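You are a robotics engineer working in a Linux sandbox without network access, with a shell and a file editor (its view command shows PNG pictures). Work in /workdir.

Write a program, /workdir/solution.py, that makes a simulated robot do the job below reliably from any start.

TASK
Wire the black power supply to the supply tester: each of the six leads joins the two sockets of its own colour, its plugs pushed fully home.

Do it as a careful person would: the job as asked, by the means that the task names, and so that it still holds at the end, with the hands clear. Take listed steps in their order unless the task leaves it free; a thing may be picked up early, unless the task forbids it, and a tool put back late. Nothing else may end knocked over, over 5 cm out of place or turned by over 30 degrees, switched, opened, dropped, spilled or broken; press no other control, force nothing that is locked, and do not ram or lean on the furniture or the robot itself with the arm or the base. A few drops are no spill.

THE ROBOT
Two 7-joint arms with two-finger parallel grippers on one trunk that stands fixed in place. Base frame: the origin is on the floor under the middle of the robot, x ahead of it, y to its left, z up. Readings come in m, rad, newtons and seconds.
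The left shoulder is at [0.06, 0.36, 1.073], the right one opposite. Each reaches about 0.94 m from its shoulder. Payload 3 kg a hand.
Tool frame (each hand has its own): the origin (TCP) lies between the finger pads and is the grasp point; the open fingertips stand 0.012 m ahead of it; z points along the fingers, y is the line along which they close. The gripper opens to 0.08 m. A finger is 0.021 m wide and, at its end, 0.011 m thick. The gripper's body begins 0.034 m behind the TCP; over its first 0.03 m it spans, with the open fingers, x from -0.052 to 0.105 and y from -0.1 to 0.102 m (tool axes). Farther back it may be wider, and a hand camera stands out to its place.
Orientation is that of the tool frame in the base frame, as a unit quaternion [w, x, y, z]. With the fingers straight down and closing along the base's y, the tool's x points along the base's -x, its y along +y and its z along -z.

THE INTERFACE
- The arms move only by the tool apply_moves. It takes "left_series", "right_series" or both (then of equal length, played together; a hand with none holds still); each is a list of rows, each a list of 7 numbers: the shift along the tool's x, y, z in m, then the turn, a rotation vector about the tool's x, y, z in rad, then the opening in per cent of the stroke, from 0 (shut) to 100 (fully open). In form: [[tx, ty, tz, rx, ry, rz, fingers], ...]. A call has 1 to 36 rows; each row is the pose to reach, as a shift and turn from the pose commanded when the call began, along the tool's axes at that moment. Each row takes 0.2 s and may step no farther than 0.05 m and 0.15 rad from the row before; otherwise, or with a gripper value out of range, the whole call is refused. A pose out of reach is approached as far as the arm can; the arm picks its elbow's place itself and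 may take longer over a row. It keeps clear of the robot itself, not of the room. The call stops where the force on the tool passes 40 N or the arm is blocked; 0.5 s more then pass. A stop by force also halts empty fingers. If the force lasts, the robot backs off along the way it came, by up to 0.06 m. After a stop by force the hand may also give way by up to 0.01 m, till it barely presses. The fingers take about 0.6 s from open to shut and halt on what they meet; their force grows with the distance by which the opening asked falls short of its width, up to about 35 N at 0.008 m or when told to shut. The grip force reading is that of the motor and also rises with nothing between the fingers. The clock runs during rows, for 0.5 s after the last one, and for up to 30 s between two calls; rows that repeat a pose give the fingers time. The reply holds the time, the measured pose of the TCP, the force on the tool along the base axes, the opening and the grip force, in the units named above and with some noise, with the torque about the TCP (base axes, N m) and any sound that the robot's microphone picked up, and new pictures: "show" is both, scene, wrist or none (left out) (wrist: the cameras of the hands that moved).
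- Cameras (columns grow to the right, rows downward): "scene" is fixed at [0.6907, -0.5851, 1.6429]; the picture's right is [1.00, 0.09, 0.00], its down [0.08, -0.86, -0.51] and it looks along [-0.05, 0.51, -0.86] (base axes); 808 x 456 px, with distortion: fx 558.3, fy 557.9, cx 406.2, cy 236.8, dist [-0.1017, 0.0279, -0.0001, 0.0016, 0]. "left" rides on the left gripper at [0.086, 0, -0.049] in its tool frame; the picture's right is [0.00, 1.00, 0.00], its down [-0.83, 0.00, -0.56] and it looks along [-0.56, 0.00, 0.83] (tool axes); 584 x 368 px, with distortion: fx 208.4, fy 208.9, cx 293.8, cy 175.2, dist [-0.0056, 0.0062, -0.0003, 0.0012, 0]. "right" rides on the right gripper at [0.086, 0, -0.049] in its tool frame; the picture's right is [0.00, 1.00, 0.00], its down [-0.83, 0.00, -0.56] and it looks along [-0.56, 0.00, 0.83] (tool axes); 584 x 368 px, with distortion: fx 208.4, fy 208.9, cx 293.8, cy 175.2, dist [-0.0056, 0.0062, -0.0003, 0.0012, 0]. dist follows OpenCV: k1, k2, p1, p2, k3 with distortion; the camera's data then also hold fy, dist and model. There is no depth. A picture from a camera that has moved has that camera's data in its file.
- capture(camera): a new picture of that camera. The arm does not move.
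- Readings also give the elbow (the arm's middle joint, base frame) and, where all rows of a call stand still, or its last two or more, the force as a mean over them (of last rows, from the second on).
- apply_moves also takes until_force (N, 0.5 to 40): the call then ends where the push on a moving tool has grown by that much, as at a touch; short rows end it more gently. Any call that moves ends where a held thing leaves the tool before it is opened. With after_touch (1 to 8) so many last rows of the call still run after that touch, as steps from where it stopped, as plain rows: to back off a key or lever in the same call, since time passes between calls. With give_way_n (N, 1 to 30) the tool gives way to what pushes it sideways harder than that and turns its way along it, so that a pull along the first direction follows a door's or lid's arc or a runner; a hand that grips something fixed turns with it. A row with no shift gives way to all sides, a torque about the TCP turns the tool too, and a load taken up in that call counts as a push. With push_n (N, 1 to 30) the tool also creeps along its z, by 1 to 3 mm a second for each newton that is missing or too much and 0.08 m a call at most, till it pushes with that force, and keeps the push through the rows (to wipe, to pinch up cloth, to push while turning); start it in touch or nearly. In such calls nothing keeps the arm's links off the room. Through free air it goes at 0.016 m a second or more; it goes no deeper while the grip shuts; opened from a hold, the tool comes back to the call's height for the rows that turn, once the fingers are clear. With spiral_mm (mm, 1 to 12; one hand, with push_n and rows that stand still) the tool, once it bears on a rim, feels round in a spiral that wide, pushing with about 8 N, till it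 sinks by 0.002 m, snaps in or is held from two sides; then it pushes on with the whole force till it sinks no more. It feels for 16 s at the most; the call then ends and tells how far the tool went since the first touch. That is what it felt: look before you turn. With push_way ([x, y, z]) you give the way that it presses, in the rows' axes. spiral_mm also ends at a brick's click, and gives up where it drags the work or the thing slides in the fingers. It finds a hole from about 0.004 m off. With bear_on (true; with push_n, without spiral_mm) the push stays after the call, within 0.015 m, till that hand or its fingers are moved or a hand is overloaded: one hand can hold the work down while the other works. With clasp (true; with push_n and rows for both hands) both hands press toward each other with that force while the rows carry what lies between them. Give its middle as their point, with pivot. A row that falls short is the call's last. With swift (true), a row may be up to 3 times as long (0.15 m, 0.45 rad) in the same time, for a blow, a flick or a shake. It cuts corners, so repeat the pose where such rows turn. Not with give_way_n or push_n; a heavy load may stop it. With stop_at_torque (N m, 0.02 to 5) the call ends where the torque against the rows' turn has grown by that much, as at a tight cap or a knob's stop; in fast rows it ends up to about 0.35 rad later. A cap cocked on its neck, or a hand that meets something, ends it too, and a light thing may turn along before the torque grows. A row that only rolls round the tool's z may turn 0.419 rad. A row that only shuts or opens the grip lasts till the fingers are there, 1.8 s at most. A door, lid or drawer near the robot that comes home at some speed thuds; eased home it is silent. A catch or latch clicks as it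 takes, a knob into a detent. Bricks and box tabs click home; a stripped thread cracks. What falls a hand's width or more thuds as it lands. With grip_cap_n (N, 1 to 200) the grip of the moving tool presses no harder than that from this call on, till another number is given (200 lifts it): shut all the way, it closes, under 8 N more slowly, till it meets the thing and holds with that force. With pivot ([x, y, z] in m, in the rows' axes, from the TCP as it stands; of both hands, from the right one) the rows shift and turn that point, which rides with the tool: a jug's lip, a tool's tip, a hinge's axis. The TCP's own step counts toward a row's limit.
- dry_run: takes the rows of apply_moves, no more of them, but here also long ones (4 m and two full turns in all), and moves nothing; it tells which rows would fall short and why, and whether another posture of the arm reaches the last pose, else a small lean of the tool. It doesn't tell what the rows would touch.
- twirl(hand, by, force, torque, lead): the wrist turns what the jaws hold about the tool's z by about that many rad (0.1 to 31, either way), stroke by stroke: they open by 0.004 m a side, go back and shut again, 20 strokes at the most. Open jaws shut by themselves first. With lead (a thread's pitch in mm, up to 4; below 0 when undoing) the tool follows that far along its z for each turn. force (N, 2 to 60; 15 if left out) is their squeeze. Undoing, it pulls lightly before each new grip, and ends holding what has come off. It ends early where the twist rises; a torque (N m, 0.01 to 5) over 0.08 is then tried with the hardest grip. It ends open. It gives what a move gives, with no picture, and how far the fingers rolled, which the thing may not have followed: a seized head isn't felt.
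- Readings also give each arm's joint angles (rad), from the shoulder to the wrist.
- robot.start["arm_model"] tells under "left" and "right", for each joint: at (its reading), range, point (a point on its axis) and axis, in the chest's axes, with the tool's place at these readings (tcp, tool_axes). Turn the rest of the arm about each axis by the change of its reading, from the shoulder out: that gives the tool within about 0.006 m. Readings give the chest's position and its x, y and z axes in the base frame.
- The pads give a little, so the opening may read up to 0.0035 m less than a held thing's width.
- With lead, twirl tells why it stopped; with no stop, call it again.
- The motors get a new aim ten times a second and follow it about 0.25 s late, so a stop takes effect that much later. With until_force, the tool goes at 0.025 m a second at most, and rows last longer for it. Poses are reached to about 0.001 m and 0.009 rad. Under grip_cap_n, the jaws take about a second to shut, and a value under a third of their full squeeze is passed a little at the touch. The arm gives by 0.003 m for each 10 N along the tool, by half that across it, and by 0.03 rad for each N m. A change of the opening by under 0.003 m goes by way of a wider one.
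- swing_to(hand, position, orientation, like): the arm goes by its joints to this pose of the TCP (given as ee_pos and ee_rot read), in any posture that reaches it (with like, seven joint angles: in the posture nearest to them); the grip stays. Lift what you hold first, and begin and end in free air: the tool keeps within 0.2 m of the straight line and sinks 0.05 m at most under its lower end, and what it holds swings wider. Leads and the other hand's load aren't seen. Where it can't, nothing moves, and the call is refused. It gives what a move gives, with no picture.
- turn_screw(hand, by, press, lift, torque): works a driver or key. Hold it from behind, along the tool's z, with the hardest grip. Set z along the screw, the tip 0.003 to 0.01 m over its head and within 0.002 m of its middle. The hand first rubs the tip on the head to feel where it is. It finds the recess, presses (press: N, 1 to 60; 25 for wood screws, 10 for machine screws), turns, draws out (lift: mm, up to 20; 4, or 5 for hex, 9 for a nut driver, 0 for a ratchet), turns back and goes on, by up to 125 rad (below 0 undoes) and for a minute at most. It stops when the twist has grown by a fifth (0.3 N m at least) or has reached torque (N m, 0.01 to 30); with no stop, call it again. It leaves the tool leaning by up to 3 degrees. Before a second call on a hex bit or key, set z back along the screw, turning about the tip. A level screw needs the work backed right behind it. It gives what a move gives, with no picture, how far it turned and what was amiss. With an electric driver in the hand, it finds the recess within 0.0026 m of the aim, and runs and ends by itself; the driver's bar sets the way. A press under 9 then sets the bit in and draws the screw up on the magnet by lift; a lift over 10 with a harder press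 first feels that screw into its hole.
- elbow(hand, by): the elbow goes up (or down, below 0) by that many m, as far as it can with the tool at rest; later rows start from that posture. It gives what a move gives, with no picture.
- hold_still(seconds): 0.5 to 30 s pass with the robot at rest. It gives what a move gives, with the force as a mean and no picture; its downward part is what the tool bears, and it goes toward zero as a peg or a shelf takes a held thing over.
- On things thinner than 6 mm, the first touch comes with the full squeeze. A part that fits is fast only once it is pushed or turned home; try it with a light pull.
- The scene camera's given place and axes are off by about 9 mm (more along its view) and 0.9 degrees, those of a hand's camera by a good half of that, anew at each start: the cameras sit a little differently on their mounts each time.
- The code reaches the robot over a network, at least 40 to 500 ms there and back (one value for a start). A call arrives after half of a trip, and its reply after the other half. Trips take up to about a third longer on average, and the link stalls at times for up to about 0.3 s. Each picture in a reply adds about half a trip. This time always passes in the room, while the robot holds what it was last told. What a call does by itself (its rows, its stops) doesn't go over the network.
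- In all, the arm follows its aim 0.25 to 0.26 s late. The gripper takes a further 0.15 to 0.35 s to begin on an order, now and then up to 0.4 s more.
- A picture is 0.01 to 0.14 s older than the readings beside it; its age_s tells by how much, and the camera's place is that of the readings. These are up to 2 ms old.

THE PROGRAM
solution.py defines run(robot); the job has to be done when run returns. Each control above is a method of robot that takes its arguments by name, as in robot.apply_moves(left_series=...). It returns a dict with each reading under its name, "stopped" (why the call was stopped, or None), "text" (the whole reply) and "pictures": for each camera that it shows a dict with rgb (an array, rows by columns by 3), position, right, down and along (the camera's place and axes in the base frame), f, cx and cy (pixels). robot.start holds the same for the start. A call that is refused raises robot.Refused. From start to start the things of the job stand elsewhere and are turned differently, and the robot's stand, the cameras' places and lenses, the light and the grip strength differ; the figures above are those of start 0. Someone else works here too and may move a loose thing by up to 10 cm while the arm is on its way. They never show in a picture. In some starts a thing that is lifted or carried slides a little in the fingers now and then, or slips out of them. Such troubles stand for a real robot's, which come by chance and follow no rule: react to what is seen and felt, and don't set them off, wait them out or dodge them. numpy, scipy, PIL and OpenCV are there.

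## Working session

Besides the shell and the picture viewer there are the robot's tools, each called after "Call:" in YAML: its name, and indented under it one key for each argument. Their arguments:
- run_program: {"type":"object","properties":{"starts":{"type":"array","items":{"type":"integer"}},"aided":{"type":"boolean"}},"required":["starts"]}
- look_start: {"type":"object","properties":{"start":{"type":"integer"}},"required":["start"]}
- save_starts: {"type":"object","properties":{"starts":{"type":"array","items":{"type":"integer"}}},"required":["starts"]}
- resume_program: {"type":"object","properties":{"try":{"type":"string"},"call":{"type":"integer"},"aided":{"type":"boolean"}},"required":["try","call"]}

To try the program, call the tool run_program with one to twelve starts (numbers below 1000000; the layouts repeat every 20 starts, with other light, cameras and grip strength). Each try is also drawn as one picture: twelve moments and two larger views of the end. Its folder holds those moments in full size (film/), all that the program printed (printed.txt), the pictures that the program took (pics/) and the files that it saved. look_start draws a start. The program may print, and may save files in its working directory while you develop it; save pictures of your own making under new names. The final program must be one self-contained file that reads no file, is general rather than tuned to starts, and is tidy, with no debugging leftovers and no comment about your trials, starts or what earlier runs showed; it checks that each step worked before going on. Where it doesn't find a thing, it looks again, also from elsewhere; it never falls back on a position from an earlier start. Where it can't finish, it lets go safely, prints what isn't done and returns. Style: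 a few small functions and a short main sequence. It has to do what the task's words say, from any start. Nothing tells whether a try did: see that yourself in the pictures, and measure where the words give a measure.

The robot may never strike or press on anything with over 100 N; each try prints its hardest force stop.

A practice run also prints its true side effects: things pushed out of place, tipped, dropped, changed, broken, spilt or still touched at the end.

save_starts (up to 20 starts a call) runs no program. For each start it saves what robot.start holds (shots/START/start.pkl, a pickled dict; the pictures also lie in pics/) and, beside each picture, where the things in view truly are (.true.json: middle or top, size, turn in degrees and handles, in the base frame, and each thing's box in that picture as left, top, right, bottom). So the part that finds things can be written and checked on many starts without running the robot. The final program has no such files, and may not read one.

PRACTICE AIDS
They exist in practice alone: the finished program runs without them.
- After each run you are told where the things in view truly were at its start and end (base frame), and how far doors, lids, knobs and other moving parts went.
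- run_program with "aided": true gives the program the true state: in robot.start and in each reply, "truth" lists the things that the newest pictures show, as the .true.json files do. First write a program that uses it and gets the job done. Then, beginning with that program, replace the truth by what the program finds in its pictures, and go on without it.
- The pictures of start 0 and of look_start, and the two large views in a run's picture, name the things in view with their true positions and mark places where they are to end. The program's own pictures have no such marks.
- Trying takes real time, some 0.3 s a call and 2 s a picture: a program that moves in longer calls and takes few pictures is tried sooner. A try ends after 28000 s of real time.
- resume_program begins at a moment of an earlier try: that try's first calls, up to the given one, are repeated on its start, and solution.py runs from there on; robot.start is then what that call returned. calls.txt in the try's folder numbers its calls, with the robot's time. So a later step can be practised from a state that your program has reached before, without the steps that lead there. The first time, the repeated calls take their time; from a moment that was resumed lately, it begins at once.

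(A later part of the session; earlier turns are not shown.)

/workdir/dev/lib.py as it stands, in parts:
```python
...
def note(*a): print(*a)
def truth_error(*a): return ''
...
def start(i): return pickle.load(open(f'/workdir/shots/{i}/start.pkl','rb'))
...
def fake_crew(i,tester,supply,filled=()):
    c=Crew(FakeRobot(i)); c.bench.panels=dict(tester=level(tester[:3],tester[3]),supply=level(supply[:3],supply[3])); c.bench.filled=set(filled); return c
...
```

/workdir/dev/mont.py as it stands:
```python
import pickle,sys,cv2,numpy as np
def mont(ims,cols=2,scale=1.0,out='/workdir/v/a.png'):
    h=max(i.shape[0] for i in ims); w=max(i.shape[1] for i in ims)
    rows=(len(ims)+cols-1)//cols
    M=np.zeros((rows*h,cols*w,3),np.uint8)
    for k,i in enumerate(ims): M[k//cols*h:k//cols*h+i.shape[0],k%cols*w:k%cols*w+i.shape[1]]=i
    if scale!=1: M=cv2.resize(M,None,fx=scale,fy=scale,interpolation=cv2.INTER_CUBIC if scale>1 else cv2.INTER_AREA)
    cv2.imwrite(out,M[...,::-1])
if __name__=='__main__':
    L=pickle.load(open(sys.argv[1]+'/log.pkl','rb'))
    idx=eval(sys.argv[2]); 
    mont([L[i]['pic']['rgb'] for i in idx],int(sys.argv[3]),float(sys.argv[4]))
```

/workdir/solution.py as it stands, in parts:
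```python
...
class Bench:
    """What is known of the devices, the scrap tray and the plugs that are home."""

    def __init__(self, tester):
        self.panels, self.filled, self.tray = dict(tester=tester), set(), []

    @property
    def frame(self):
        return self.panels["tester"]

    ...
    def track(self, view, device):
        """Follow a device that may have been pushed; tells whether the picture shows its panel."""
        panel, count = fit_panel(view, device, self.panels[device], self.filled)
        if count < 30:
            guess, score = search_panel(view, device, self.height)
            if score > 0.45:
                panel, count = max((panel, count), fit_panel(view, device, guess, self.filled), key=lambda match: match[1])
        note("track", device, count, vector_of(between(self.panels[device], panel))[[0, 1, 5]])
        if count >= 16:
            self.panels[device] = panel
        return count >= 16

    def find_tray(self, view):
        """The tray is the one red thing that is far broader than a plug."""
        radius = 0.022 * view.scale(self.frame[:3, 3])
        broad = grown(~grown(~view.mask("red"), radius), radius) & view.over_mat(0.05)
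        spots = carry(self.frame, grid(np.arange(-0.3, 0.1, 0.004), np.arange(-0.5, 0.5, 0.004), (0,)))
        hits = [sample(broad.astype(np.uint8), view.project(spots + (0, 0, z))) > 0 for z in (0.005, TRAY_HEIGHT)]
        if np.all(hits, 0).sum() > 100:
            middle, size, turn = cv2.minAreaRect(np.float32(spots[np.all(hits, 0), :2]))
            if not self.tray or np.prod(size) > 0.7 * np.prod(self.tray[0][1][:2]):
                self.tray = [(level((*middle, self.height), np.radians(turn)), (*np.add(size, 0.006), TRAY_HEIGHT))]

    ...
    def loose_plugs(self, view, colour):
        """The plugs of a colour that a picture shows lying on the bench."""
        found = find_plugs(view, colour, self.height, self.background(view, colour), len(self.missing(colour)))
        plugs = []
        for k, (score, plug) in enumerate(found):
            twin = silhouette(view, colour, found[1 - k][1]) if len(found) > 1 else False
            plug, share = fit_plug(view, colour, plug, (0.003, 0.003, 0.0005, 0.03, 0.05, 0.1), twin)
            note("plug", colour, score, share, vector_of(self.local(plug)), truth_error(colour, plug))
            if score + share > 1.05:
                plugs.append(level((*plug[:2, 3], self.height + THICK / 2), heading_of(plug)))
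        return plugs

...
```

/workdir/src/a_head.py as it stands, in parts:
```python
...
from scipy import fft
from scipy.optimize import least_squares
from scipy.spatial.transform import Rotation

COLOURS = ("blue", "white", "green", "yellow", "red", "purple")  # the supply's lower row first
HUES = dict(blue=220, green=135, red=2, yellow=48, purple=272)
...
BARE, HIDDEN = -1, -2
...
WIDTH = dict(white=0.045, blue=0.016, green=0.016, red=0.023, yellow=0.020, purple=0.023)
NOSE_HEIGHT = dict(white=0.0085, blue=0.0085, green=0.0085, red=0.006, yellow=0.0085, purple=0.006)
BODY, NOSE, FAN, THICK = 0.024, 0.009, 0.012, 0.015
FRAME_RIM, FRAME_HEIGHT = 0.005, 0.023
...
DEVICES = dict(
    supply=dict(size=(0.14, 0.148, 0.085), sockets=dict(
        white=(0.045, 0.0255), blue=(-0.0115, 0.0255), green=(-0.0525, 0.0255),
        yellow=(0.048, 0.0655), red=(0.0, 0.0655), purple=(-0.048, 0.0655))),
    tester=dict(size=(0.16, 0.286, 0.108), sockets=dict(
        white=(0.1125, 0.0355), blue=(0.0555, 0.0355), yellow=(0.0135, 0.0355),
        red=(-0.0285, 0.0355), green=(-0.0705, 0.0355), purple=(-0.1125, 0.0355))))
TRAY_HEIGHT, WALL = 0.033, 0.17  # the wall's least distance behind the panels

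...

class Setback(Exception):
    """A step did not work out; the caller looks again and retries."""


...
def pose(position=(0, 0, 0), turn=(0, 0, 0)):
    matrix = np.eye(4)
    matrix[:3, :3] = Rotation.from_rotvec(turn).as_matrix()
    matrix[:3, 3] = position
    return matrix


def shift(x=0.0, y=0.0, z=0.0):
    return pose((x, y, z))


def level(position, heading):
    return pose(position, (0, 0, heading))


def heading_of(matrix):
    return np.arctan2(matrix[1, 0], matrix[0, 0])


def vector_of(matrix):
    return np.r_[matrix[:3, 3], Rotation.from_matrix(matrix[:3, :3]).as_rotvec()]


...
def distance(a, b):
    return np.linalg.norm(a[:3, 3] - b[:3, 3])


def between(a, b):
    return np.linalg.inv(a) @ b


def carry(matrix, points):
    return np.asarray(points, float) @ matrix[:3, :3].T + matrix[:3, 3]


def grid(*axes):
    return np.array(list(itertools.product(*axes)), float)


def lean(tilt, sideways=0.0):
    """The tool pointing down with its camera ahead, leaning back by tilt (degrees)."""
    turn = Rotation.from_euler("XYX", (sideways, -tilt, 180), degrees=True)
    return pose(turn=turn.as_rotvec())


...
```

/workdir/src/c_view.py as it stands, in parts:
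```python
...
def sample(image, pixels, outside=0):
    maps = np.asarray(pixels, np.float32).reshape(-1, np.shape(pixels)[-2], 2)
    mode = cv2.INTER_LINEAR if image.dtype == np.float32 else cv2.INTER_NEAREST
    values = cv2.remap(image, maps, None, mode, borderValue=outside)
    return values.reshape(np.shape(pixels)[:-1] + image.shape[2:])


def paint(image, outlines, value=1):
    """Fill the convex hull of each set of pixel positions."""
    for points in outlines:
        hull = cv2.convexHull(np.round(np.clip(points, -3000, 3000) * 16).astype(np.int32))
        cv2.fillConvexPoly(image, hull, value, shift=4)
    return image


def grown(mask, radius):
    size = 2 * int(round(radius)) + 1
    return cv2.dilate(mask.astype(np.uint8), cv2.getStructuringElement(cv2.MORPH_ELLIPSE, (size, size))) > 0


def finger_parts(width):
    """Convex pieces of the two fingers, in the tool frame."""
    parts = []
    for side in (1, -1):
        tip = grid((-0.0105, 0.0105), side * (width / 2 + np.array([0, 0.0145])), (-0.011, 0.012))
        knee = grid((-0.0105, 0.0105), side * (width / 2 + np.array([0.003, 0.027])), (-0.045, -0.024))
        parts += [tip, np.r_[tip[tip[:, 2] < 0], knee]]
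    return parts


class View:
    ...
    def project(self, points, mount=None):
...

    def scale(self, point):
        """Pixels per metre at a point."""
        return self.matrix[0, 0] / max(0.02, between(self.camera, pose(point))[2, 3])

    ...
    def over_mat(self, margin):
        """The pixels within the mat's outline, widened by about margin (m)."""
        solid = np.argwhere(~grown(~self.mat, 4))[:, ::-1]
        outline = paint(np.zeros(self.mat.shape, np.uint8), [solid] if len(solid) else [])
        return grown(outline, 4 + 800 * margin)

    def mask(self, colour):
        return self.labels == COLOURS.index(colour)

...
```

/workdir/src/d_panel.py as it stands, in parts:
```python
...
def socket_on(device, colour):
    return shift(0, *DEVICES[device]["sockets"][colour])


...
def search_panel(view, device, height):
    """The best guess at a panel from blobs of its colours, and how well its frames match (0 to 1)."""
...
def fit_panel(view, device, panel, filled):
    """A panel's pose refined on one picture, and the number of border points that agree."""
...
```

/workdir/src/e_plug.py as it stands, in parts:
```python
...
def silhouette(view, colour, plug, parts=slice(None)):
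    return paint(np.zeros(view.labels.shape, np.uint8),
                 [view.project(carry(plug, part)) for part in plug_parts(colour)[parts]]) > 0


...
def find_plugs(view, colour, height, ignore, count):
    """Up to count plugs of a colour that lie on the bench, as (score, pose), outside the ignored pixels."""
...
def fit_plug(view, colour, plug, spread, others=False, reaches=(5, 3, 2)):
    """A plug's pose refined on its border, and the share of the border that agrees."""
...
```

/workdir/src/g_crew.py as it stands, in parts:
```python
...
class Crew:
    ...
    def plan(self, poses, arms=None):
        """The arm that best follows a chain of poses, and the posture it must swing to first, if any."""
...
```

```bash
cd /workdir && cp -r src /tmp/src_old && python3 - <<'E'
import re
def sub(f,a,b):
    s=open(f).read(); assert a in s,(f,a); open(f,'w').write(s.replace(a,b))
h='src/a_head.py'
sub(h,'COLOURS = ("blue", "white", "green", "yellow", "red", "purple")','COLOURS = ("white", "blue", "green", "yellow", "purple", "red")')
sub(h,'from scipy.optimize import least_squares\n','from scipy.optimize import least_squares\nfrom scipy.spatial import cKDTree\n')
s=open(h).read()
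a=s.index('TRAY_HEIGHT, WALL'); b=s.index('class Setback')
s=s[:a]+'''TRAY_HEIGHT, WALL = 0.04, 0.17  # the wall's least distance behind the panels

# The palm, the camera and the housing opposite it, each as its ranges of x, y and z in the tool frame.
HAND = np.array([[(-0.0315, 0.0315), (-0.103, 0.103), (-0.11, -0.034)],
                 [(0.078, 0.105), (-0.022, 0.022), (-0.09, -0.034)],
                 [(-0.052, -0.031), (-0.025, 0.025), (-0.08, -0.034)]])
FINGER_HALF, FINGER_THICK, FINGER_TIP = 0.0105, 0.0145, 0.012
CARRY, SAFE = 0.11, 0.15  # heights of the tool over the bench


'''+s[b:]
s=s.replace("BODY, NOSE, FAN, THICK = 0.024, 0.009, 0.012, 0.015","BODY, NOSE, FAN, THICK, CABLE = 0.024, 0.009, 0.012, 0.015, 0.38")
s=s.replace('''def lean(tilt, sideways=0.0):
    """The tool pointing down with its camera ahead, leaning back by tilt (degrees)."""
    turn = Rotation.from_euler("XYX", (sideways, -tilt, 180), degrees=True)
    return pose(turn=turn.as_rotvec())
''','''def lean(tilt):
    """The tool pointing down with its camera ahead, leaning back by tilt (degrees)."""
    return pose(turn=Rotation.from_euler("YX", (-tilt, 180), degrees=True).as_rotvec())
''')
s=s.replace('''def grid(*axes):''','''def seen_from(matrix, points):
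    return carry(np.linalg.inv(matrix), points)


def grid(*axes):''')
open(h,'w').write(s)
v='src/c_view.py'
sub(v,'''    def scale(self, point):''','''    def rectified(self, image, corner, cell, shape):
        """An image's values on a grid of cells in the x-y plane of a pose: rows along x, columns along y."""
        plane = between(self.camera, corner)[:3, (1, 0, 3)] * (cell, cell, 1)
        maps = cv2.initUndistortRectifyMap(self.matrix, np.array(self.picture["dist"], float),
                                           np.linalg.inv(plane), np.eye(3), shape[::-1], cv2.CV_32FC1)
        return cv2.remap(image, *maps, cv2.INTER_NEAREST, borderValue=HIDDEN)

    def scale(self, point):''')
sub(v,'''        tip = grid((-0.0105, 0.0105), side * (width / 2 + np.array([0, 0.0145])), (-0.011, 0.012))
        knee = grid((-0.0105, 0.0105), side''','''        tip = grid((-FINGER_HALF, FINGER_HALF), side * (width / 2 + np.array([0, FINGER_THICK])), (-0.011, FINGER_TIP))
        knee = grid((-FINGER_HALF, FINGER_HALF), side''')
sub(v,"return grown(outline, 4 + 800 * margin)","return grown(outline, 2 + 800 * margin)")
E
cat > src/f_bench.py <<'E'
# ---------------------------------------------------------------- the bench

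def box_mask(view, boxes):
    corners = grid((-0.5, 0.5), (-0.5, 0.5), (0, 1))
    shapes = [view.project(carry(foot, corners * size)) for foot, size in boxes]
    return grown(paint(np.zeros(view.labels.shape, np.uint8), shapes), 2)


class Bench:
    """What is known of the devices, the scrap tray and the plugs that are home."""

    SKIN = np.concatenate([grid(*(np.linspace(*ends, count) for ends, count in zip(box, counts)))
                           for box, counts in zip(HAND, ((5, 21, 2), (4, 4, 2), (3, 4, 2)))])

    def __init__(self, tester):
        self.panels, self.filled, self.tray = dict(tester=tester), set(), []

    @property
    def frame(self):
        return self.panels["tester"]

    @property
    def height(self):
        return self.frame[2, 3]

    def local(self, matrix):
        return between(self.frame, matrix)

    def socket(self, device, colour):
        return self.panels[device] @ socket_on(device, colour)

    def missing(self, colour):
        return [device for device in DEVICES if (device, colour) not in self.filled]

    def seated(self, colour):
        return [self.socket(device, colour) for device in DEVICES if (device, colour) in self.filled]

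    def cases(self):
        """The devices and the tray, each as the pose of its foot and its size."""
        sizes = [DEVICES[name]["size"] for name in self.panels]
        return [(panel @ shift(size[0] / 2), size) for panel, size in zip(self.panels.values(), sizes)] + self.tray

    def clearance(self, tool, opening):
        """How far the hand is from the cases, the seated plugs, the wall and the unseen back of the bench."""
        points, boxes = carry(tool, np.concatenate([self.SKIN] + finger_parts(opening))), self.cases()
        for device, colour in self.filled:
            y, z = DEVICES[device]["sockets"][colour]
            boxes.append((self.panels[device] @ shift(-BODY / 2, y), (BODY, WIDTH[colour], z + THICK / 2)))
        x, y, _ = seen_from(self.frame, points).T
        gaps = [(np.abs(seen_from(foot, points)) - np.multiply(size, (0.5, 0.5, 1))).max(1).min() for foot, size in boxes]
        return min(*gaps, (np.where(y < -0.26, 0.04, WALL) - x).min())

    def track(self, view, device):
        """Follow a device that may have been pushed; tells whether the picture shows its panel."""
        panel, count = fit_panel(view, device, self.panels[device], self.filled)
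        if count < 30:
            guess, score = search_panel(view, device, self.height)
            if score > 0.45:
                panel, count = max((panel, count), fit_panel(view, device, guess, self.filled), key=lambda match: match[1])
        note("track", device, count, vector_of(between(self.panels[device], panel))[[0, 1, 5]])
        if count >= 16:
            self.panels[device] = panel
        return count >= 16

    def find_tray(self, view):
        """The tray is the one red thing that is far broader than a plug."""
        radius = 0.022 * view.scale(self.frame[:3, 3])
        broad = grown(~grown(~grown(view.mask("red"), 3), radius + 3), radius) & view.over_mat(0.05)
        spots = carry(self.frame, grid(np.arange(-0.3, 0.1, 0.004), np.arange(-0.5, 0.5, 0.004), (0,)))
        hits = [sample(broad.astype(np.uint8), view.project(spots + (0, 0, z))) > 0 for z in (0.005, TRAY_HEIGHT)]
        if np.all(hits, 0).sum() > 100:
            middle, size, turn = cv2.minAreaRect(np.float32(spots[np.all(hits, 0), :2]))
            if not self.tray or np.prod(size) > 0.8 * np.prod(self.tray[0][1][:2]):
                self.tray = [(level((*middle, self.height), np.radians(turn)), (*np.add(size, 0.008), TRAY_HEIGHT))]

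    def evidence(self, view):
        """A picture's labels, HIDDEN wherever they tell nothing of the leads."""
        faces = [(panel, np.multiply(DEVICES[name]["size"], (0, 0.98, 0.8))) for name, panel in self.panels.items()]
        vague = (view.labels == BARE) & (grown(view.labels >= 0, 1) | box_mask(view, self.cases()))
        vague |= view.mask("white") & ~view.over_mat(0) & ~box_mask(view, faces)
        vague |= view.mask("red") & grown(box_mask(view, self.tray), 4)
        return np.where(vague, HIDDEN, view.labels).astype(np.int16)

    def loose_plugs(self, view, colour):
        """The plugs of a colour that a picture shows lying on the bench."""
        ignore = box_mask(view, self.cases()) | ~view.over_mat(0.0 if colour == "white" else 0.03)
        for socket in self.seated(colour):
            ignore |= grown(silhouette(view, colour, socket, slice(0, 3)), 2)
        found, plugs = find_plugs(view, colour, self.height, ignore, len(self.missing(colour))), []
        for k, (score, plug) in enumerate(found):
            twin = silhouette(view, colour, found[1 - k][1]) if len(found) > 1 else False
            plug, share = fit_plug(view, colour, plug, (0.003, 0.003, 0.0005, 0.03, 0.05, 0.1), twin)
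            note("plug", colour, score, share, vector_of(self.local(plug)), truth_error(colour, plug))
            if score + share > 1.05:
                plugs.append(level((*plug[:2, 3], self.height + THICK / 2), heading_of(plug)))
        return plugs

    def check_seated(self, views):
        """Strike off every plug whose place before its socket most pictures show to be bare."""
        for device, colour in sorted(self.filled):
            top = grid(np.linspace(0.003 - BODY, -0.008, 5), np.linspace(-0.3, 0.3, 5) * WIDTH[colour], (THICK / 2,))
            top = carry(self.socket(device, colour), top)
            labels = np.array([sample(view.labels, view.project(top), HIDDEN) for view in views])
            if (labels == BARE).sum() > max(len(top), (labels == COLOURS.index(colour)).sum()):
                print(f"The {colour} plug has come out of the {device}.")
                note("GONE", device, colour)
                self.filled.remove((device, colour))


# ---------------------------------------------------------------- the leads in space

class Scene:
    """The leads as coloured points, carved out of several pictures, and the extent of the mat."""

    CELL, SHAPE, STEP = 0.002, (250, 420), 0.008

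    def __init__(self, bench, views):
        self.bench, self.views, self.corner = bench, views, bench.frame @ shift(-0.36, -0.42)
        images, found = [bench.evidence(view) for view in views], []
        for z in np.arange(0, 0.12, self.CELL):
            votes = self.layer(images, z)
            cells = np.argwhere((votes >= 0).sum(0) >= 3)
            votes = votes[:, cells[:, 0], cells[:, 1]]
            counts = (votes == np.arange(len(COLOURS))[:, None, None]).sum(1)
            keep = counts.max(0) >= 3 + (votes == BARE).sum(0)
            found.append(np.c_[cells * self.CELL, np.full(len(cells), z), counts.argmax(0)][keep])
        found = np.concatenate(found)
        points = carry(self.corner, found[:, :3])
        solid = np.any([(np.abs(seen_from(foot, points)) < np.multiply(size, (0.5, 0.5, 1)) + (0.004, 0, 0)).all(1)
                        for foot, size in bench.cases()[:len(DEVICES)]], 0)
        self.points, self.colours = points[~solid], found[~solid, 3]
        mat = (self.layer([np.int16(view.mat) for view in views], 0) > 0).sum(0) >= 2
        mat = paint(np.zeros(self.SHAPE, np.uint8), [np.argwhere(~grown(~mat, 4))[:, ::-1]])
        self.inland = cv2.distanceTransform(np.uint8(grown(mat, 4)), cv2.DIST_L2, 3) * self.CELL

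    def layer(self, images, z):
        return np.array([view.rectified(image, self.corner @ shift(z=z), self.CELL, self.SHAPE)
                         for view, image in zip(self.views, images)])

    def cells(self, points):
        """The rows and columns of the cells under points."""
        cells = np.rint(seen_from(self.corner, points)[..., :2] / self.CELL).astype(int)
        return tuple(np.clip(cells[..., k], 0, self.SHAPE[k] - 1) for k in (0, 1))

    def relief(self, points):
        """A map of how high the given points stand over the bench; below 0 where there are none."""
        heights = np.full(self.SHAPE, -1, np.float32)
        np.maximum.at(heights, self.cells(points), points[:, 2] - self.bench.height)
        return cv2.dilate(heights, np.ones((3, 3)))

    def own(self, colour):
        return self.colours == COLOURS.index(colour)

    def plugs(self, colour):
        """The plugs of a colour that lie flat on the bench, from left to right."""
        points, plugs = self.points[self.own(colour)], []
        body = grid(np.linspace(0.002 - BODY, -0.002, 6), np.linspace(-0.4, 0.4, 5) * WIDTH[colour], (-0.004, 0, 0.004))
        for view in sorted(self.views, key=lambda view: distance(view.camera, pose(points.mean(0)))):
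            for plug in self.bench.loose_plugs(view, colour):
                solid = (cKDTree(points).query(carry(plug, body))[0] < 0.002).mean()
                note("  solid", solid)
                if solid > 0.75 and all(distance(plug, other) > 0.012 for other in plugs):
                    plugs.append(plug)
            if len(plugs) >= len(self.bench.missing(colour)):
                break
        return sorted(plugs, key=lambda plug: -self.bench.local(plug)[1, 3])

    def trace(self, colour, start):
        """Points along a cable, STEP apart, from a pose backward for as far as it can be followed."""
        points = self.points[self.own(colour)]
        tree, spot, way = cKDTree(points), start[:3, 3], -start[:3, 0]
        bends, trail = grid(*[np.linspace(-0.8, 0.8, 9)] * 3), [spot]
        while len(trail) * self.STEP < CABLE + BODY + FAN:
            ways = way + bends - np.outer(bends @ way, way)
            ways /= np.linalg.norm(ways, axis=1, keepdims=True)
            gaps = tree.query(spot + np.arange(0.006, 0.03, 0.005)[:, None, None] * ways, distance_upper_bound=0.01)[0]
            evidence = np.exp(-(gaps / 0.003) ** 2).mean(0) - 0.5 * (1 - ways @ way)
            if evidence.max() < 0.15:
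                break
            way = ways[np.argmax(evidence)]
            spot = spot + self.STEP * way
            offsets = points[tree.query_ball_point(spot, 0.006)] - spot
            if len(offsets):
                spot = spot + (offsets - np.outer(offsets @ way, way)).mean(0)
            trail.append(spot)
        return np.array(trail)

    def legs(self, colour, plugs):
        """For each loose end of a lead, the points along its cable from the plug on."""
        legs = [self.trace(colour, plug @ shift(-BODY - FAN)) for plug in plugs]
        if len(plugs) < len(self.bench.missing(colour)):
            points = self.points[self.own(colour)]
            starts = [socket @ shift(-BODY - FAN) for socket in self.bench.seated(colour)]
            hindmost = points[np.argsort(seen_from(self.corner, points)[:, 0])[:60]].mean(0)
            starts = starts or [level(hindmost, heading_of(self.corner) + turn) for turn in (-1.9, 1.9)]
            for trail in legs[:] or [self.trace(colour, start) for start in starts]:
                legs.append(trail[::-1][int((NOSE + BODY + FAN) / self.STEP):])
        return [leg for leg in legs if len(leg) > 4]

    def covered(self, colour, leg):
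        """For each point of a leg, whether another lead passes over it."""
        return self.relief(self.points[~self.own(colour)])[self.cells(leg)] > leg[:, 2] - self.bench.height + 0.005


E
cat > dev/t15.py <<'E'
from lib import *
P=pickle.load(open('/workdir/dev/panels.pkl','rb'))
TOUR=((-0.12,0.06),(-0.19,0.14),(-0.27,0.03),(-0.22,-0.13),(-0.14,-0.08))
for i in eval(sys.argv[1]):
    T=P[i]; S=T@shift(0,0.25)
    c=fake_crew(i,vector_of(T)[[0,1,2,5]],vector_of(S)[[0,1,2,5]])
    s=''
    for m in (0.2,0.15,0.1,0.05,0,-0.05,-0.1):
        for arm in c.arms:
            p=c.plan([T@shift(x,m+y,0.2)@lean(30) for x,y in TOUR],[arm])
            s+=p[0].side[0] if p else '.'
        s+=' '
    print(i,s)
E
python3 dev/t15.py "range(10)" > /tmp/a.txt & python3 dev/t15.py "range(10,20)" > /tmp/b.txt; wait; paste /tmp/a.txt /tmp/b.txt
```

```text
0 l. .. .r .r .r .r .r 	10 l. .. .r .r .r .r .r 
1 l. .. .. .r .r .r .r 	11 l. .. .. .r .r .r .r 
2 l. .. .. .r .r .r .r 	12 l. l. .r .r .r .r .r 
3 l. l. .. .r .r .r .r 	13 lr lr lr lr l. l. .. 
4 l. l. .. .. .r .r .r 	14 .. .r .r .r .r .r .r 
5 l. l. .. .. .r .r .r 	15 l. l. .r .r .r .r .r 
6 l. l. .. .r .r .r .r 	16 lr lr l. l. .. .. .. 
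7 l. .. .. .r .r .r .r 	17 l. .. .. .. .r .r .r 
8 l. .. .. .r .r .r .r 	18 l. .. .r .r .r .r .r 
9 l. l. .r .r .r .r .r 	19 l. l. .. .. .r .r .r 
```

```bash
cd /workdir; ls src dev runs; wc -l src/*; cat src/a_head.py src/b_arm.py src/c_view.py
```

```text
dev:
base.py
cam.py
e1.py
e2.py
e3.py
e4.py
e5.py
hook.py
kin.py
lib.py
m1.py
m2.py
m3.py
m4.py
m5.py
mk
mont.py
n
panels.pkl
show.py
t1.py
t10.py
t11.py
t12.py
t13.py
t14.py
t15.py
t16.py
t2.py
t3.py
t4.py
t5.py
t6.py
t7.py
t8.py
t9.py

runs:
002_start0
003_start0
004_start0
005_start0
005_start16
006_start0
007_start0
007_start13
007_start5
007_start8
008_start5

src:
a_head.py
b_arm.py
c_view.py
d_panel.py
e_plug.py
f_bench.py
g_crew.py
h_grasp.py
i_steps.py
  114 src/a_head.py
  131 src/b_arm.py
  160 src/c_view.py
   97 src/d_panel.py
  100 src/e_plug.py
  204 src/f_bench.py
  115 src/g_crew.py
   97 src/h_grasp.py
  215 src/i_steps.py
 1233 total
"""Wire the power supply to the supply tester with six colour-coded leads.

Poses are 4x4 matrices in the base frame. A plug, a socket and a panel have x pointing the way a
plug goes in, y to the left and z up; a plug's origin is the front of its body, so a plug that is
home has the pose of its socket. The hand holds a plug by its sides, leaning back with its camera
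ahead, which keeps the palm off the panel and the camera above the device.
"""
import itertools

import cv2
import numpy as np
from scipy import fft
from scipy.optimize import least_squares
from scipy.spatial import cKDTree
from scipy.spatial.transform import Rotation

COLOURS = ("white", "blue", "green", "yellow", "purple", "red")  # the supply's lower row first
HUES = dict(blue=220, green=135, red=2, yellow=48, purple=272)
MAT_TINT = np.array([0.83, 1.0, 0.95])
BARE, HIDDEN = -1, -2
BENCH_HEIGHT = 0.74  # nominal; measured from the sockets

WIDTH = dict(white=0.045, blue=0.016, green=0.016, red=0.023, yellow=0.020, purple=0.023)
NOSE_HEIGHT = dict(white=0.0085, blue=0.0085, green=0.0085, red=0.006, yellow=0.0085, purple=0.006)
BODY, NOSE, FAN, THICK, CABLE = 0.024, 0.009, 0.012, 0.015, 0.38
FRAME_RIM, FRAME_HEIGHT = 0.005, 0.023

# Depth, width and height of each device, and its sockets as (y, z) on the panel.
DEVICES = dict(
    supply=dict(size=(0.14, 0.148, 0.085), sockets=dict(
        white=(0.045, 0.0255), blue=(-0.0115, 0.0255), green=(-0.0525, 0.0255),
        yellow=(0.048, 0.0655), red=(0.0, 0.0655), purple=(-0.048, 0.0655))),
    tester=dict(size=(0.16, 0.286, 0.108), sockets=dict(
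        white=(0.1125, 0.0355), blue=(0.0555, 0.0355), yellow=(0.0135, 0.0355),
        red=(-0.0285, 0.0355), green=(-0.0705, 0.0355), purple=(-0.1125, 0.0355))))
TRAY_HEIGHT, WALL = 0.04, 0.17  # the wall's least distance behind the panels

# The palm, the camera and the housing opposite it, each as its ranges of x, y and z in the tool frame.
HAND = np.array([[(-0.0315, 0.0315), (-0.103, 0.103), (-0.11, -0.034)],
                 [(0.078, 0.105), (-0.022, 0.022), (-0.09, -0.034)],
                 [(-0.052, -0.031), (-0.025, 0.025), (-0.08, -0.034)]])
FINGER_HALF, FINGER_THICK, FINGER_TIP = 0.0105, 0.0145, 0.012
CARRY, SAFE = 0.11, 0.15  # heights of the tool over the bench


class Setback(Exception):
    """A step did not work out; the caller looks again and retries."""


# ---------------------------------------------------------------- geometry

def pose(position=(0, 0, 0), turn=(0, 0, 0)):
    matrix = np.eye(4)
    matrix[:3, :3] = Rotation.from_rotvec(turn).as_matrix()
    matrix[:3, 3] = position
    return matrix


def shift(x=0.0, y=0.0, z=0.0):
    return pose((x, y, z))


def level(position, heading):
    return pose(position, (0, 0, heading))


def heading_of(matrix):
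    return np.arctan2(matrix[1, 0], matrix[0, 0])


def vector_of(matrix):
    return np.r_[matrix[:3, 3], Rotation.from_matrix(matrix[:3, :3]).as_rotvec()]


def nudged(matrix, step):
    return matrix @ pose(step[:3], step[3:6])


def raised(matrix, height):
    return shift(z=max(0.0, height - matrix[2, 3])) @ matrix


def distance(a, b):
    return np.linalg.norm(a[:3, 3] - b[:3, 3])


def between(a, b):
    return np.linalg.inv(a) @ b


def carry(matrix, points):
    return np.asarray(points, float) @ matrix[:3, :3].T + matrix[:3, 3]


def seen_from(matrix, points):
    return carry(np.linalg.inv(matrix), points)


def grid(*axes):
    return np.array(list(itertools.product(*axes)), float)


def lean(tilt):
    """The tool pointing down with its camera ahead, leaning back by tilt (degrees)."""
    return pose(turn=Rotation.from_euler("YX", (-tilt, 180), degrees=True).as_rotvec())


def path(start, end, stride, turn):
    """Evenly spaced poses after start, up to end, at most stride (m) and turn (rad) apart."""
    step = vector_of(between(start, end))
    count = max(1, int(np.ceil(max(np.linalg.norm(step[:3]) / stride, np.linalg.norm(step[3:]) / turn))))
    return [nudged(start, step * k / count) for k in range(1, count + 1)]


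# ---------------------------------------------------------------- arms

class Chain:
    """Kinematics of one arm, solved for many poses at once."""

    def __init__(self, start, side):
        model, chest = start["arm_model"][side], np.array(start["chest position"])
        self.zero, self.limits = np.array(model["at"]), np.array(model["range"])
        self.points, self.axes = np.array(model["point"]) + chest, np.array(model["axis"])
        self.tip, self.tool = np.array(model["tcp"]) + chest, np.array(model["tool_axes"]).T

    def forward(self, joints):
        """Tool position and axes, and the points and axes of the joints, for rows of angles."""
        turn, offset = np.tile(np.eye(3), (len(joints), 1, 1)), np.zeros((len(joints), 3))
        points, axes = [], []
        for point, axis, angle in zip(self.points, self.axes, (joints - self.zero).T):
            points.append(turn @ point + offset)
            axes.append(turn @ axis)
            turn = turn @ Rotation.from_rotvec(np.outer(angle, axis)).as_matrix()
            offset = points[-1] - turn @ point
        return turn @ self.tip + offset, turn @ self.tool, np.stack(points, 1), np.stack(axes, 1)

    def solve(self, goals, joints, rounds=40):
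        """Joint angles for each goal, and the room (rad) they leave; below 0 if out of reach."""
        low, high = self.limits.T
        for k in range(rounds):
            tip, tool, points, axes = self.forward(joints)
            twist = Rotation.from_matrix(goals[:, :3, :3] @ tool.transpose(0, 2, 1)).as_rotvec()
            error = np.c_[goals[:, :3, 3] - tip, 0.3 * twist]
            columns = np.concatenate([np.cross(axes, tip[:, None] - points), 0.3 * axes], 2)
            jacobian = columns.transpose(0, 2, 1)
            inverse = columns @ np.linalg.inv(jacobian @ columns + 1e-4 * np.eye(6))
            ease = 0.2 * (np.exp((low - joints) / 0.25) - np.exp((joints - high) / 0.25))
            ease[:, 2] -= 0.04 * joints[:, 2]
            ease *= k < rounds - 5
            step = ease + (inverse @ (error[..., None] - jacobian @ ease[..., None]))[..., 0]
            step /= np.maximum(1, np.abs(step).max(1, keepdims=True) / 0.3)
            joints = np.clip(joints + step, low, high)
        room = np.minimum(joints - low, high - joints).min(1)
        room = np.minimum(room, joints[:, 3] - 0.5)
        room = np.minimum(room, 1.4 - np.abs(joints[:, 2]))
        return joints, np.where(np.linalg.norm(error, axis=1) < 0.001, room, -1.0)

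    def postures(self, goals):
        """Solutions for each goal from each way of twisting the wrist: (goals, ways, ...)."""
        seeds = np.array([[0, 0.7, 0, 1.8, roll, 0.7, spin] for roll, spin in
                          ((-1, -1), (1, -1), (-1, -2.9), (1, 1.4))])
        joints, room = self.solve(np.repeat(goals, len(seeds), 0), np.tile(seeds, (len(goals), 1)))
        return joints.reshape(len(goals), -1, 7), room.reshape(len(goals), -1)

    def follow(self, joints, poses):
        """Where rows of angles end up along a chain of poses, and the least room on the way."""
        least = np.full(len(joints), np.inf)
        for start, end in zip(poses, poses[1:]):
            for goal in path(start, end, 0.1, 0.3):
                joints, room = self.solve(np.tile(goal, (len(joints), 1, 1)), joints, 12)
                least = np.minimum(least, room)
        return joints, least


class Arm:
    """One arm with its gripper and camera."""

    def __init__(self, robot, side):
        self.robot, self.side, self.reply = robot, side, robot.start
        self.chain = Chain(robot.start, side)
        self.aim, self.opening = self.pose, 0.08
        self.mount = np.zeros(6)
        self.calibrated = False

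    def reading(self, name):
        return np.array(self.reply[f"{self.side}_{name}"], float)

    @property
    def pose(self):
        turn = Rotation.from_quat(np.roll(self.reading("ee_rot"), -1))
        return pose(self.reading("ee_pos"), turn.as_rotvec())

    def rows(self, poses):
        fingers = float(np.clip(self.opening / 0.0008, 0, 100))
        return {f"{self.side}_series": [[*vector_of(between(self.aim, p)).tolist(), fingers] for p in poses]}

    def move(self, *goals, stride=0.04, rest=0, **options):
        """Go through the goals in straight lines; tells whether the last one was commanded."""
        poses = []
        for start, end in zip((self.aim,) + goals, goals):
            poses += path(start, end, stride, min(0.14, 5 * stride + 0.02))
        poses += poses[-1:] * rest
        for first in range(0, len(poses), 36):
            part = poses[first:first + 36]
            self.reply = self.robot.apply_moves(**self.rows(part), **options)
            if self.reply["stopped"] or "push_n" in options:
                self.aim = self.pose
                return False
            self.aim = part[-1]
        return True

    def go(self, *goals, **options):
        if not self.move(*goals, **options):
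            raise Setback(f"the {self.side} arm was stopped: {self.reply['stopped']}")

    def settle(self, goal, tolerance=0.0004):
        """Trim away what the joints' friction leaves between the tool and its goal."""
        for _ in range(3):
            error = between(self.pose, goal)
            if np.linalg.norm(error[:3, 3]) < tolerance or np.linalg.norm(error[:3, 3]) > 0.008:
                break
            self.go(self.aim @ error, rest=1)

    def grip(self, opening):
        self.opening = opening
        self.move(self.aim, rest=2)
        return float(self.reading("width"))

    def swing(self, goal, joints):
        turn = np.roll(Rotation.from_matrix(goal[:3, :3]).as_quat(), 1)
        try:
            self.reply = self.robot.swing_to(hand=self.side, position=goal[:3, 3].tolist(),
                                             orientation=turn.tolist(), like=joints.tolist())
        except self.robot.Refused as refusal:
            raise Setback(f"the {self.side} arm cannot swing there: {refusal}")
        self.aim = self.pose if self.reply["stopped"] else goal

    def look(self, *goals, **options):
        """Go through the goals, come to rest and take a picture."""
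        if goals:
            self.go(*goals, **options)
        self.go(self.aim, show="wrist")
        return View(self.reply["pictures"][self.side], self.mount, self.pose, self.reading("width"))


# ---------------------------------------------------------------- pictures

def sample(image, pixels, outside=0):
    maps = np.asarray(pixels, np.float32).reshape(-1, np.shape(pixels)[-2], 2)
    mode = cv2.INTER_LINEAR if image.dtype == np.float32 else cv2.INTER_NEAREST
    values = cv2.remap(image, maps, None, mode, borderValue=outside)
    return values.reshape(np.shape(pixels)[:-1] + image.shape[2:])


def paint(image, outlines, value=1):
    """Fill the convex hull of each set of pixel positions."""
    for points in outlines:
        hull = cv2.convexHull(np.round(np.clip(points, -3000, 3000) * 16).astype(np.int32))
        cv2.fillConvexPoly(image, hull, value, shift=4)
    return image


def grown(mask, radius):
    size = 2 * int(round(radius)) + 1
    return cv2.dilate(mask.astype(np.uint8), cv2.getStructuringElement(cv2.MORPH_ELLIPSE, (size, size))) > 0


def finger_parts(width):
    """Convex pieces of the two fingers, in the tool frame."""
    parts = []
    for side in (1, -1):
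        tip = grid((-FINGER_HALF, FINGER_HALF), side * (width / 2 + np.array([0, FINGER_THICK])), (-0.011, FINGER_TIP))
        knee = grid((-FINGER_HALF, FINGER_HALF), side * (width / 2 + np.array([0.003, 0.027])), (-0.045, -0.024))
        parts += [tip, np.r_[tip[tip[:, 2] < 0], knee]]
    return parts


class View:
    """A picture with its camera, and a label for each pixel: a lead's colour, BARE or HIDDEN."""

    def __init__(self, picture, mount=np.zeros(6), tool=None, width=0.08):
        self.picture, self.mount, self.tool, self.width = picture, mount, tool, float(width)
        axes = Rotation.from_matrix(np.column_stack([picture[k] for k in ("right", "down", "along")]))
        self.nominal = pose(picture["position"], axes.as_rotvec())
        self.matrix = np.array([[picture["f"], 0, picture["cx"]], [0, picture["fy"], picture["cy"]], [0, 0, 1]])
        self.classify()

    @property
    def camera(self):
        return nudged(self.nominal, self.mount)

    def project(self, points, mount=None):
        camera = self.camera if mount is None else nudged(self.nominal, mount)
        local = (np.asarray(points, float) - camera[:3, 3]) @ camera[:3, :3]
        x, y = (np.clip(local[..., k] / np.maximum(local[..., 2], 1e-4), -2.5, 2.5) for k in (0, 1))
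        k1, k2, p1, p2, k3 = self.picture["dist"]
        r = x * x + y * y
        scale = 1 + r * (k1 + r * (k2 + r * k3))
        bent = np.stack([x * scale + 2 * p1 * x * y + p2 * (r + 2 * x * x),
                         y * scale + 2 * p2 * x * y + p1 * (r + 2 * y * y)], -1)
        return bent * self.matrix.diagonal()[:2] + self.matrix[:2, 2]

    def ground(self, pixels, height):
        """Where the rays through the pixels meet a level plane."""
        flat = cv2.undistortPoints(np.asarray(pixels, float).reshape(-1, 1, 2), self.matrix,
                                   np.array(self.picture["dist"], float)).reshape(-1, 2)
        camera = self.camera
        rays = np.c_[flat, np.ones(len(flat))] @ camera[:3, :3].T
        return camera[:3, 3] + rays * (height - camera[2, 3]) / np.minimum(rays[:, 2:], -1e-3)

    def rectified(self, image, corner, cell, shape):
        """An image's values on a grid of cells in the x-y plane of a pose: rows along x, columns along y."""
        plane = between(self.camera, corner)[:3, (1, 0, 3)] * (cell, cell, 1)
        maps = cv2.initUndistortRectifyMap(self.matrix, np.array(self.picture["dist"], float),
                                           np.linalg.inv(plane), np.eye(3), shape[::-1], cv2.CV_32FC1)
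        return cv2.remap(image, *maps, cv2.INTER_NEAREST, borderValue=HIDDEN)

    def scale(self, point):
        """Pixels per metre at a point."""
        return self.matrix[0, 0] / max(0.02, between(self.camera, pose(point))[2, 3])

    def gripper_mask(self):
        mask = np.zeros(self.picture["rgb"].shape[:2], np.uint8)
        if self.tool is not None:
            parts = finger_parts(self.width) + finger_parts(self.width + 0.006)
            paint(mask, [self.project(carry(self.tool, part)) for part in parts])
            mask[int(self.project(carry(self.tool, (0.018, 0, -0.036)))[1]) - 3:] = 1
        return mask > 0

    def classify(self):
        """Balance the colours on the grey-green mat, then label the pixels by hue."""
        rgb = cv2.GaussianBlur(self.picture["rgb"].astype(np.float32), (0, 0), 0.6) + 1
        hidden = self.gripper_mask()
        hue, saturation, value = cv2.split(cv2.cvtColor(rgb, cv2.COLOR_RGB2HSV))
        redness = rgb[..., 0] / rgb[..., 1]
        dull = (saturation < 0.3) & (value > 50) & ~hidden & (rgb[..., 2] < 1.08 * rgb[..., 1])
        floor = np.percentile(redness[dull], 8) if dull.any() else 1
        mat = dull & (redness < floor + 0.05)
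        self.rgb = rgb / (np.median(rgb[mat], 0) / MAT_TINT if mat.any() else 128).astype(np.float32)
        hue, saturation, value = cv2.split(cv2.cvtColor(self.rgb, cv2.COLOR_RGB2HSV))
        neutral = (self.rgb[..., 0] > 0.915 * self.rgb[..., 1]) & (saturation < 0.25) & (value > 0.6)
        self.labels = np.full(hue.shape, BARE, np.int16)
        self.labels[grown(~grown(~neutral, 1), 1)] = COLOURS.index("white")
        for colour, middle in HUES.items():
            near = np.abs((hue - middle + 180) % 360 - 180) < (16 if colour in ("red", "yellow") else 26)
            self.labels[near & (saturation > 0.38) & (value > 0.25)] = COLOURS.index(colour)
        self.labels[hidden] = HIDDEN
        self.mat = (np.abs(hue - 160) < 45) & (saturation > 0.1) & (saturation < 0.3) & (value > 0.5) & ~hidden

    def over_mat(self, margin):
        """The pixels within the mat's outline, widened by about margin (m)."""
        solid = np.argwhere(~grown(~self.mat, 4))[:, ::-1]
        outline = paint(np.zeros(self.mat.shape, np.uint8), [solid] if len(solid) else [])
        return grown(outline, 2 + 800 * margin)

    def mask(self, colour):
        return self.labels == COLOURS.index(colour)

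    def edges(self, colour, points, outward, reach):
        """Where a colour ends along each outward direction (px from the point), and if it does."""
        steps = np.arange(-reach - 2, reach + 2.25, 0.5)
        pixels = points[:, None] + steps[:, None] * outward[:, None]
        labels = sample(self.labels, pixels, HIDDEN)
        inside = (labels == COLOURS.index(colour)).astype(float)
        count = len(steps) - 8
        drop = sum(inside[:, k:k + count] - inside[:, 8 - k:8 - k + count] for k in range(4)) / 4
        best = np.argmax(drop - 0.25 * np.abs(steps[4:-4]) / reach, 1)
        window = best[:, None] + np.arange(9)
        rgb = np.take_along_axis(sample(self.rgb, pixels), window[..., None], 1)
        contrast = rgb[:, :2].mean(1) - rgb[:, -2:].mean(1)
        fall = np.maximum(-np.diff(np.einsum("nkc,nc->nk", rgb, contrast), axis=1), 1e-9) ** 2
        offset = (fall * (steps[window[:, 1:]] - 0.25)).sum(1) / fall.sum(1)
        seen = (np.take_along_axis(labels, window, 1) != HIDDEN).all(1)
        return offset, seen & (drop[np.arange(len(best)), best] > 0.7), seen


class Outline:
    """Model points on a colour's border, matched to the edges that a picture shows there."""

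    def __init__(self, view, colour, placed, points, outward, reach):
        self.view, pixels = view, view.project(carry(placed, points))
        offset, found, seen = view.edges(colour, pixels, outward, reach)
        self.points, self.outward, self.seen = points[found], outward[found], seen.sum()
        self.targets = (pixels + offset[:, None] * outward)[found]

    def misfit(self, placed, mount=None):
        return ((self.targets - self.view.project(carry(placed, self.points), mount)) * self.outward).sum(1)


def fit(residuals, spread):
    """Parameters, expected within spread of zero, that minimise the residuals (px) robustly."""
    def cost(x):
        r = residuals(x * spread)
        return np.r_[np.sign(r) * np.sqrt(np.log1p((r / 0.5) ** 2)), x]
    return least_squares(cost, np.zeros(len(spread)), method="lm", diff_step=1e-4, max_nfev=30 * len(spread)).x * spread


def normals(view, points, along, middle):
    """Unit directions in the picture across edges through the points, away from middle."""
    pixels = view.project(points)
    tangent = view.project(points + 0.001 * along) - pixels
    across = tangent[:, ::-1] * (1, -1) / (np.linalg.norm(tangent, axis=1, keepdims=True) + 1e-9)
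    return across * np.sign(((pixels - view.project(middle)) * across).sum(1, keepdims=True))
```

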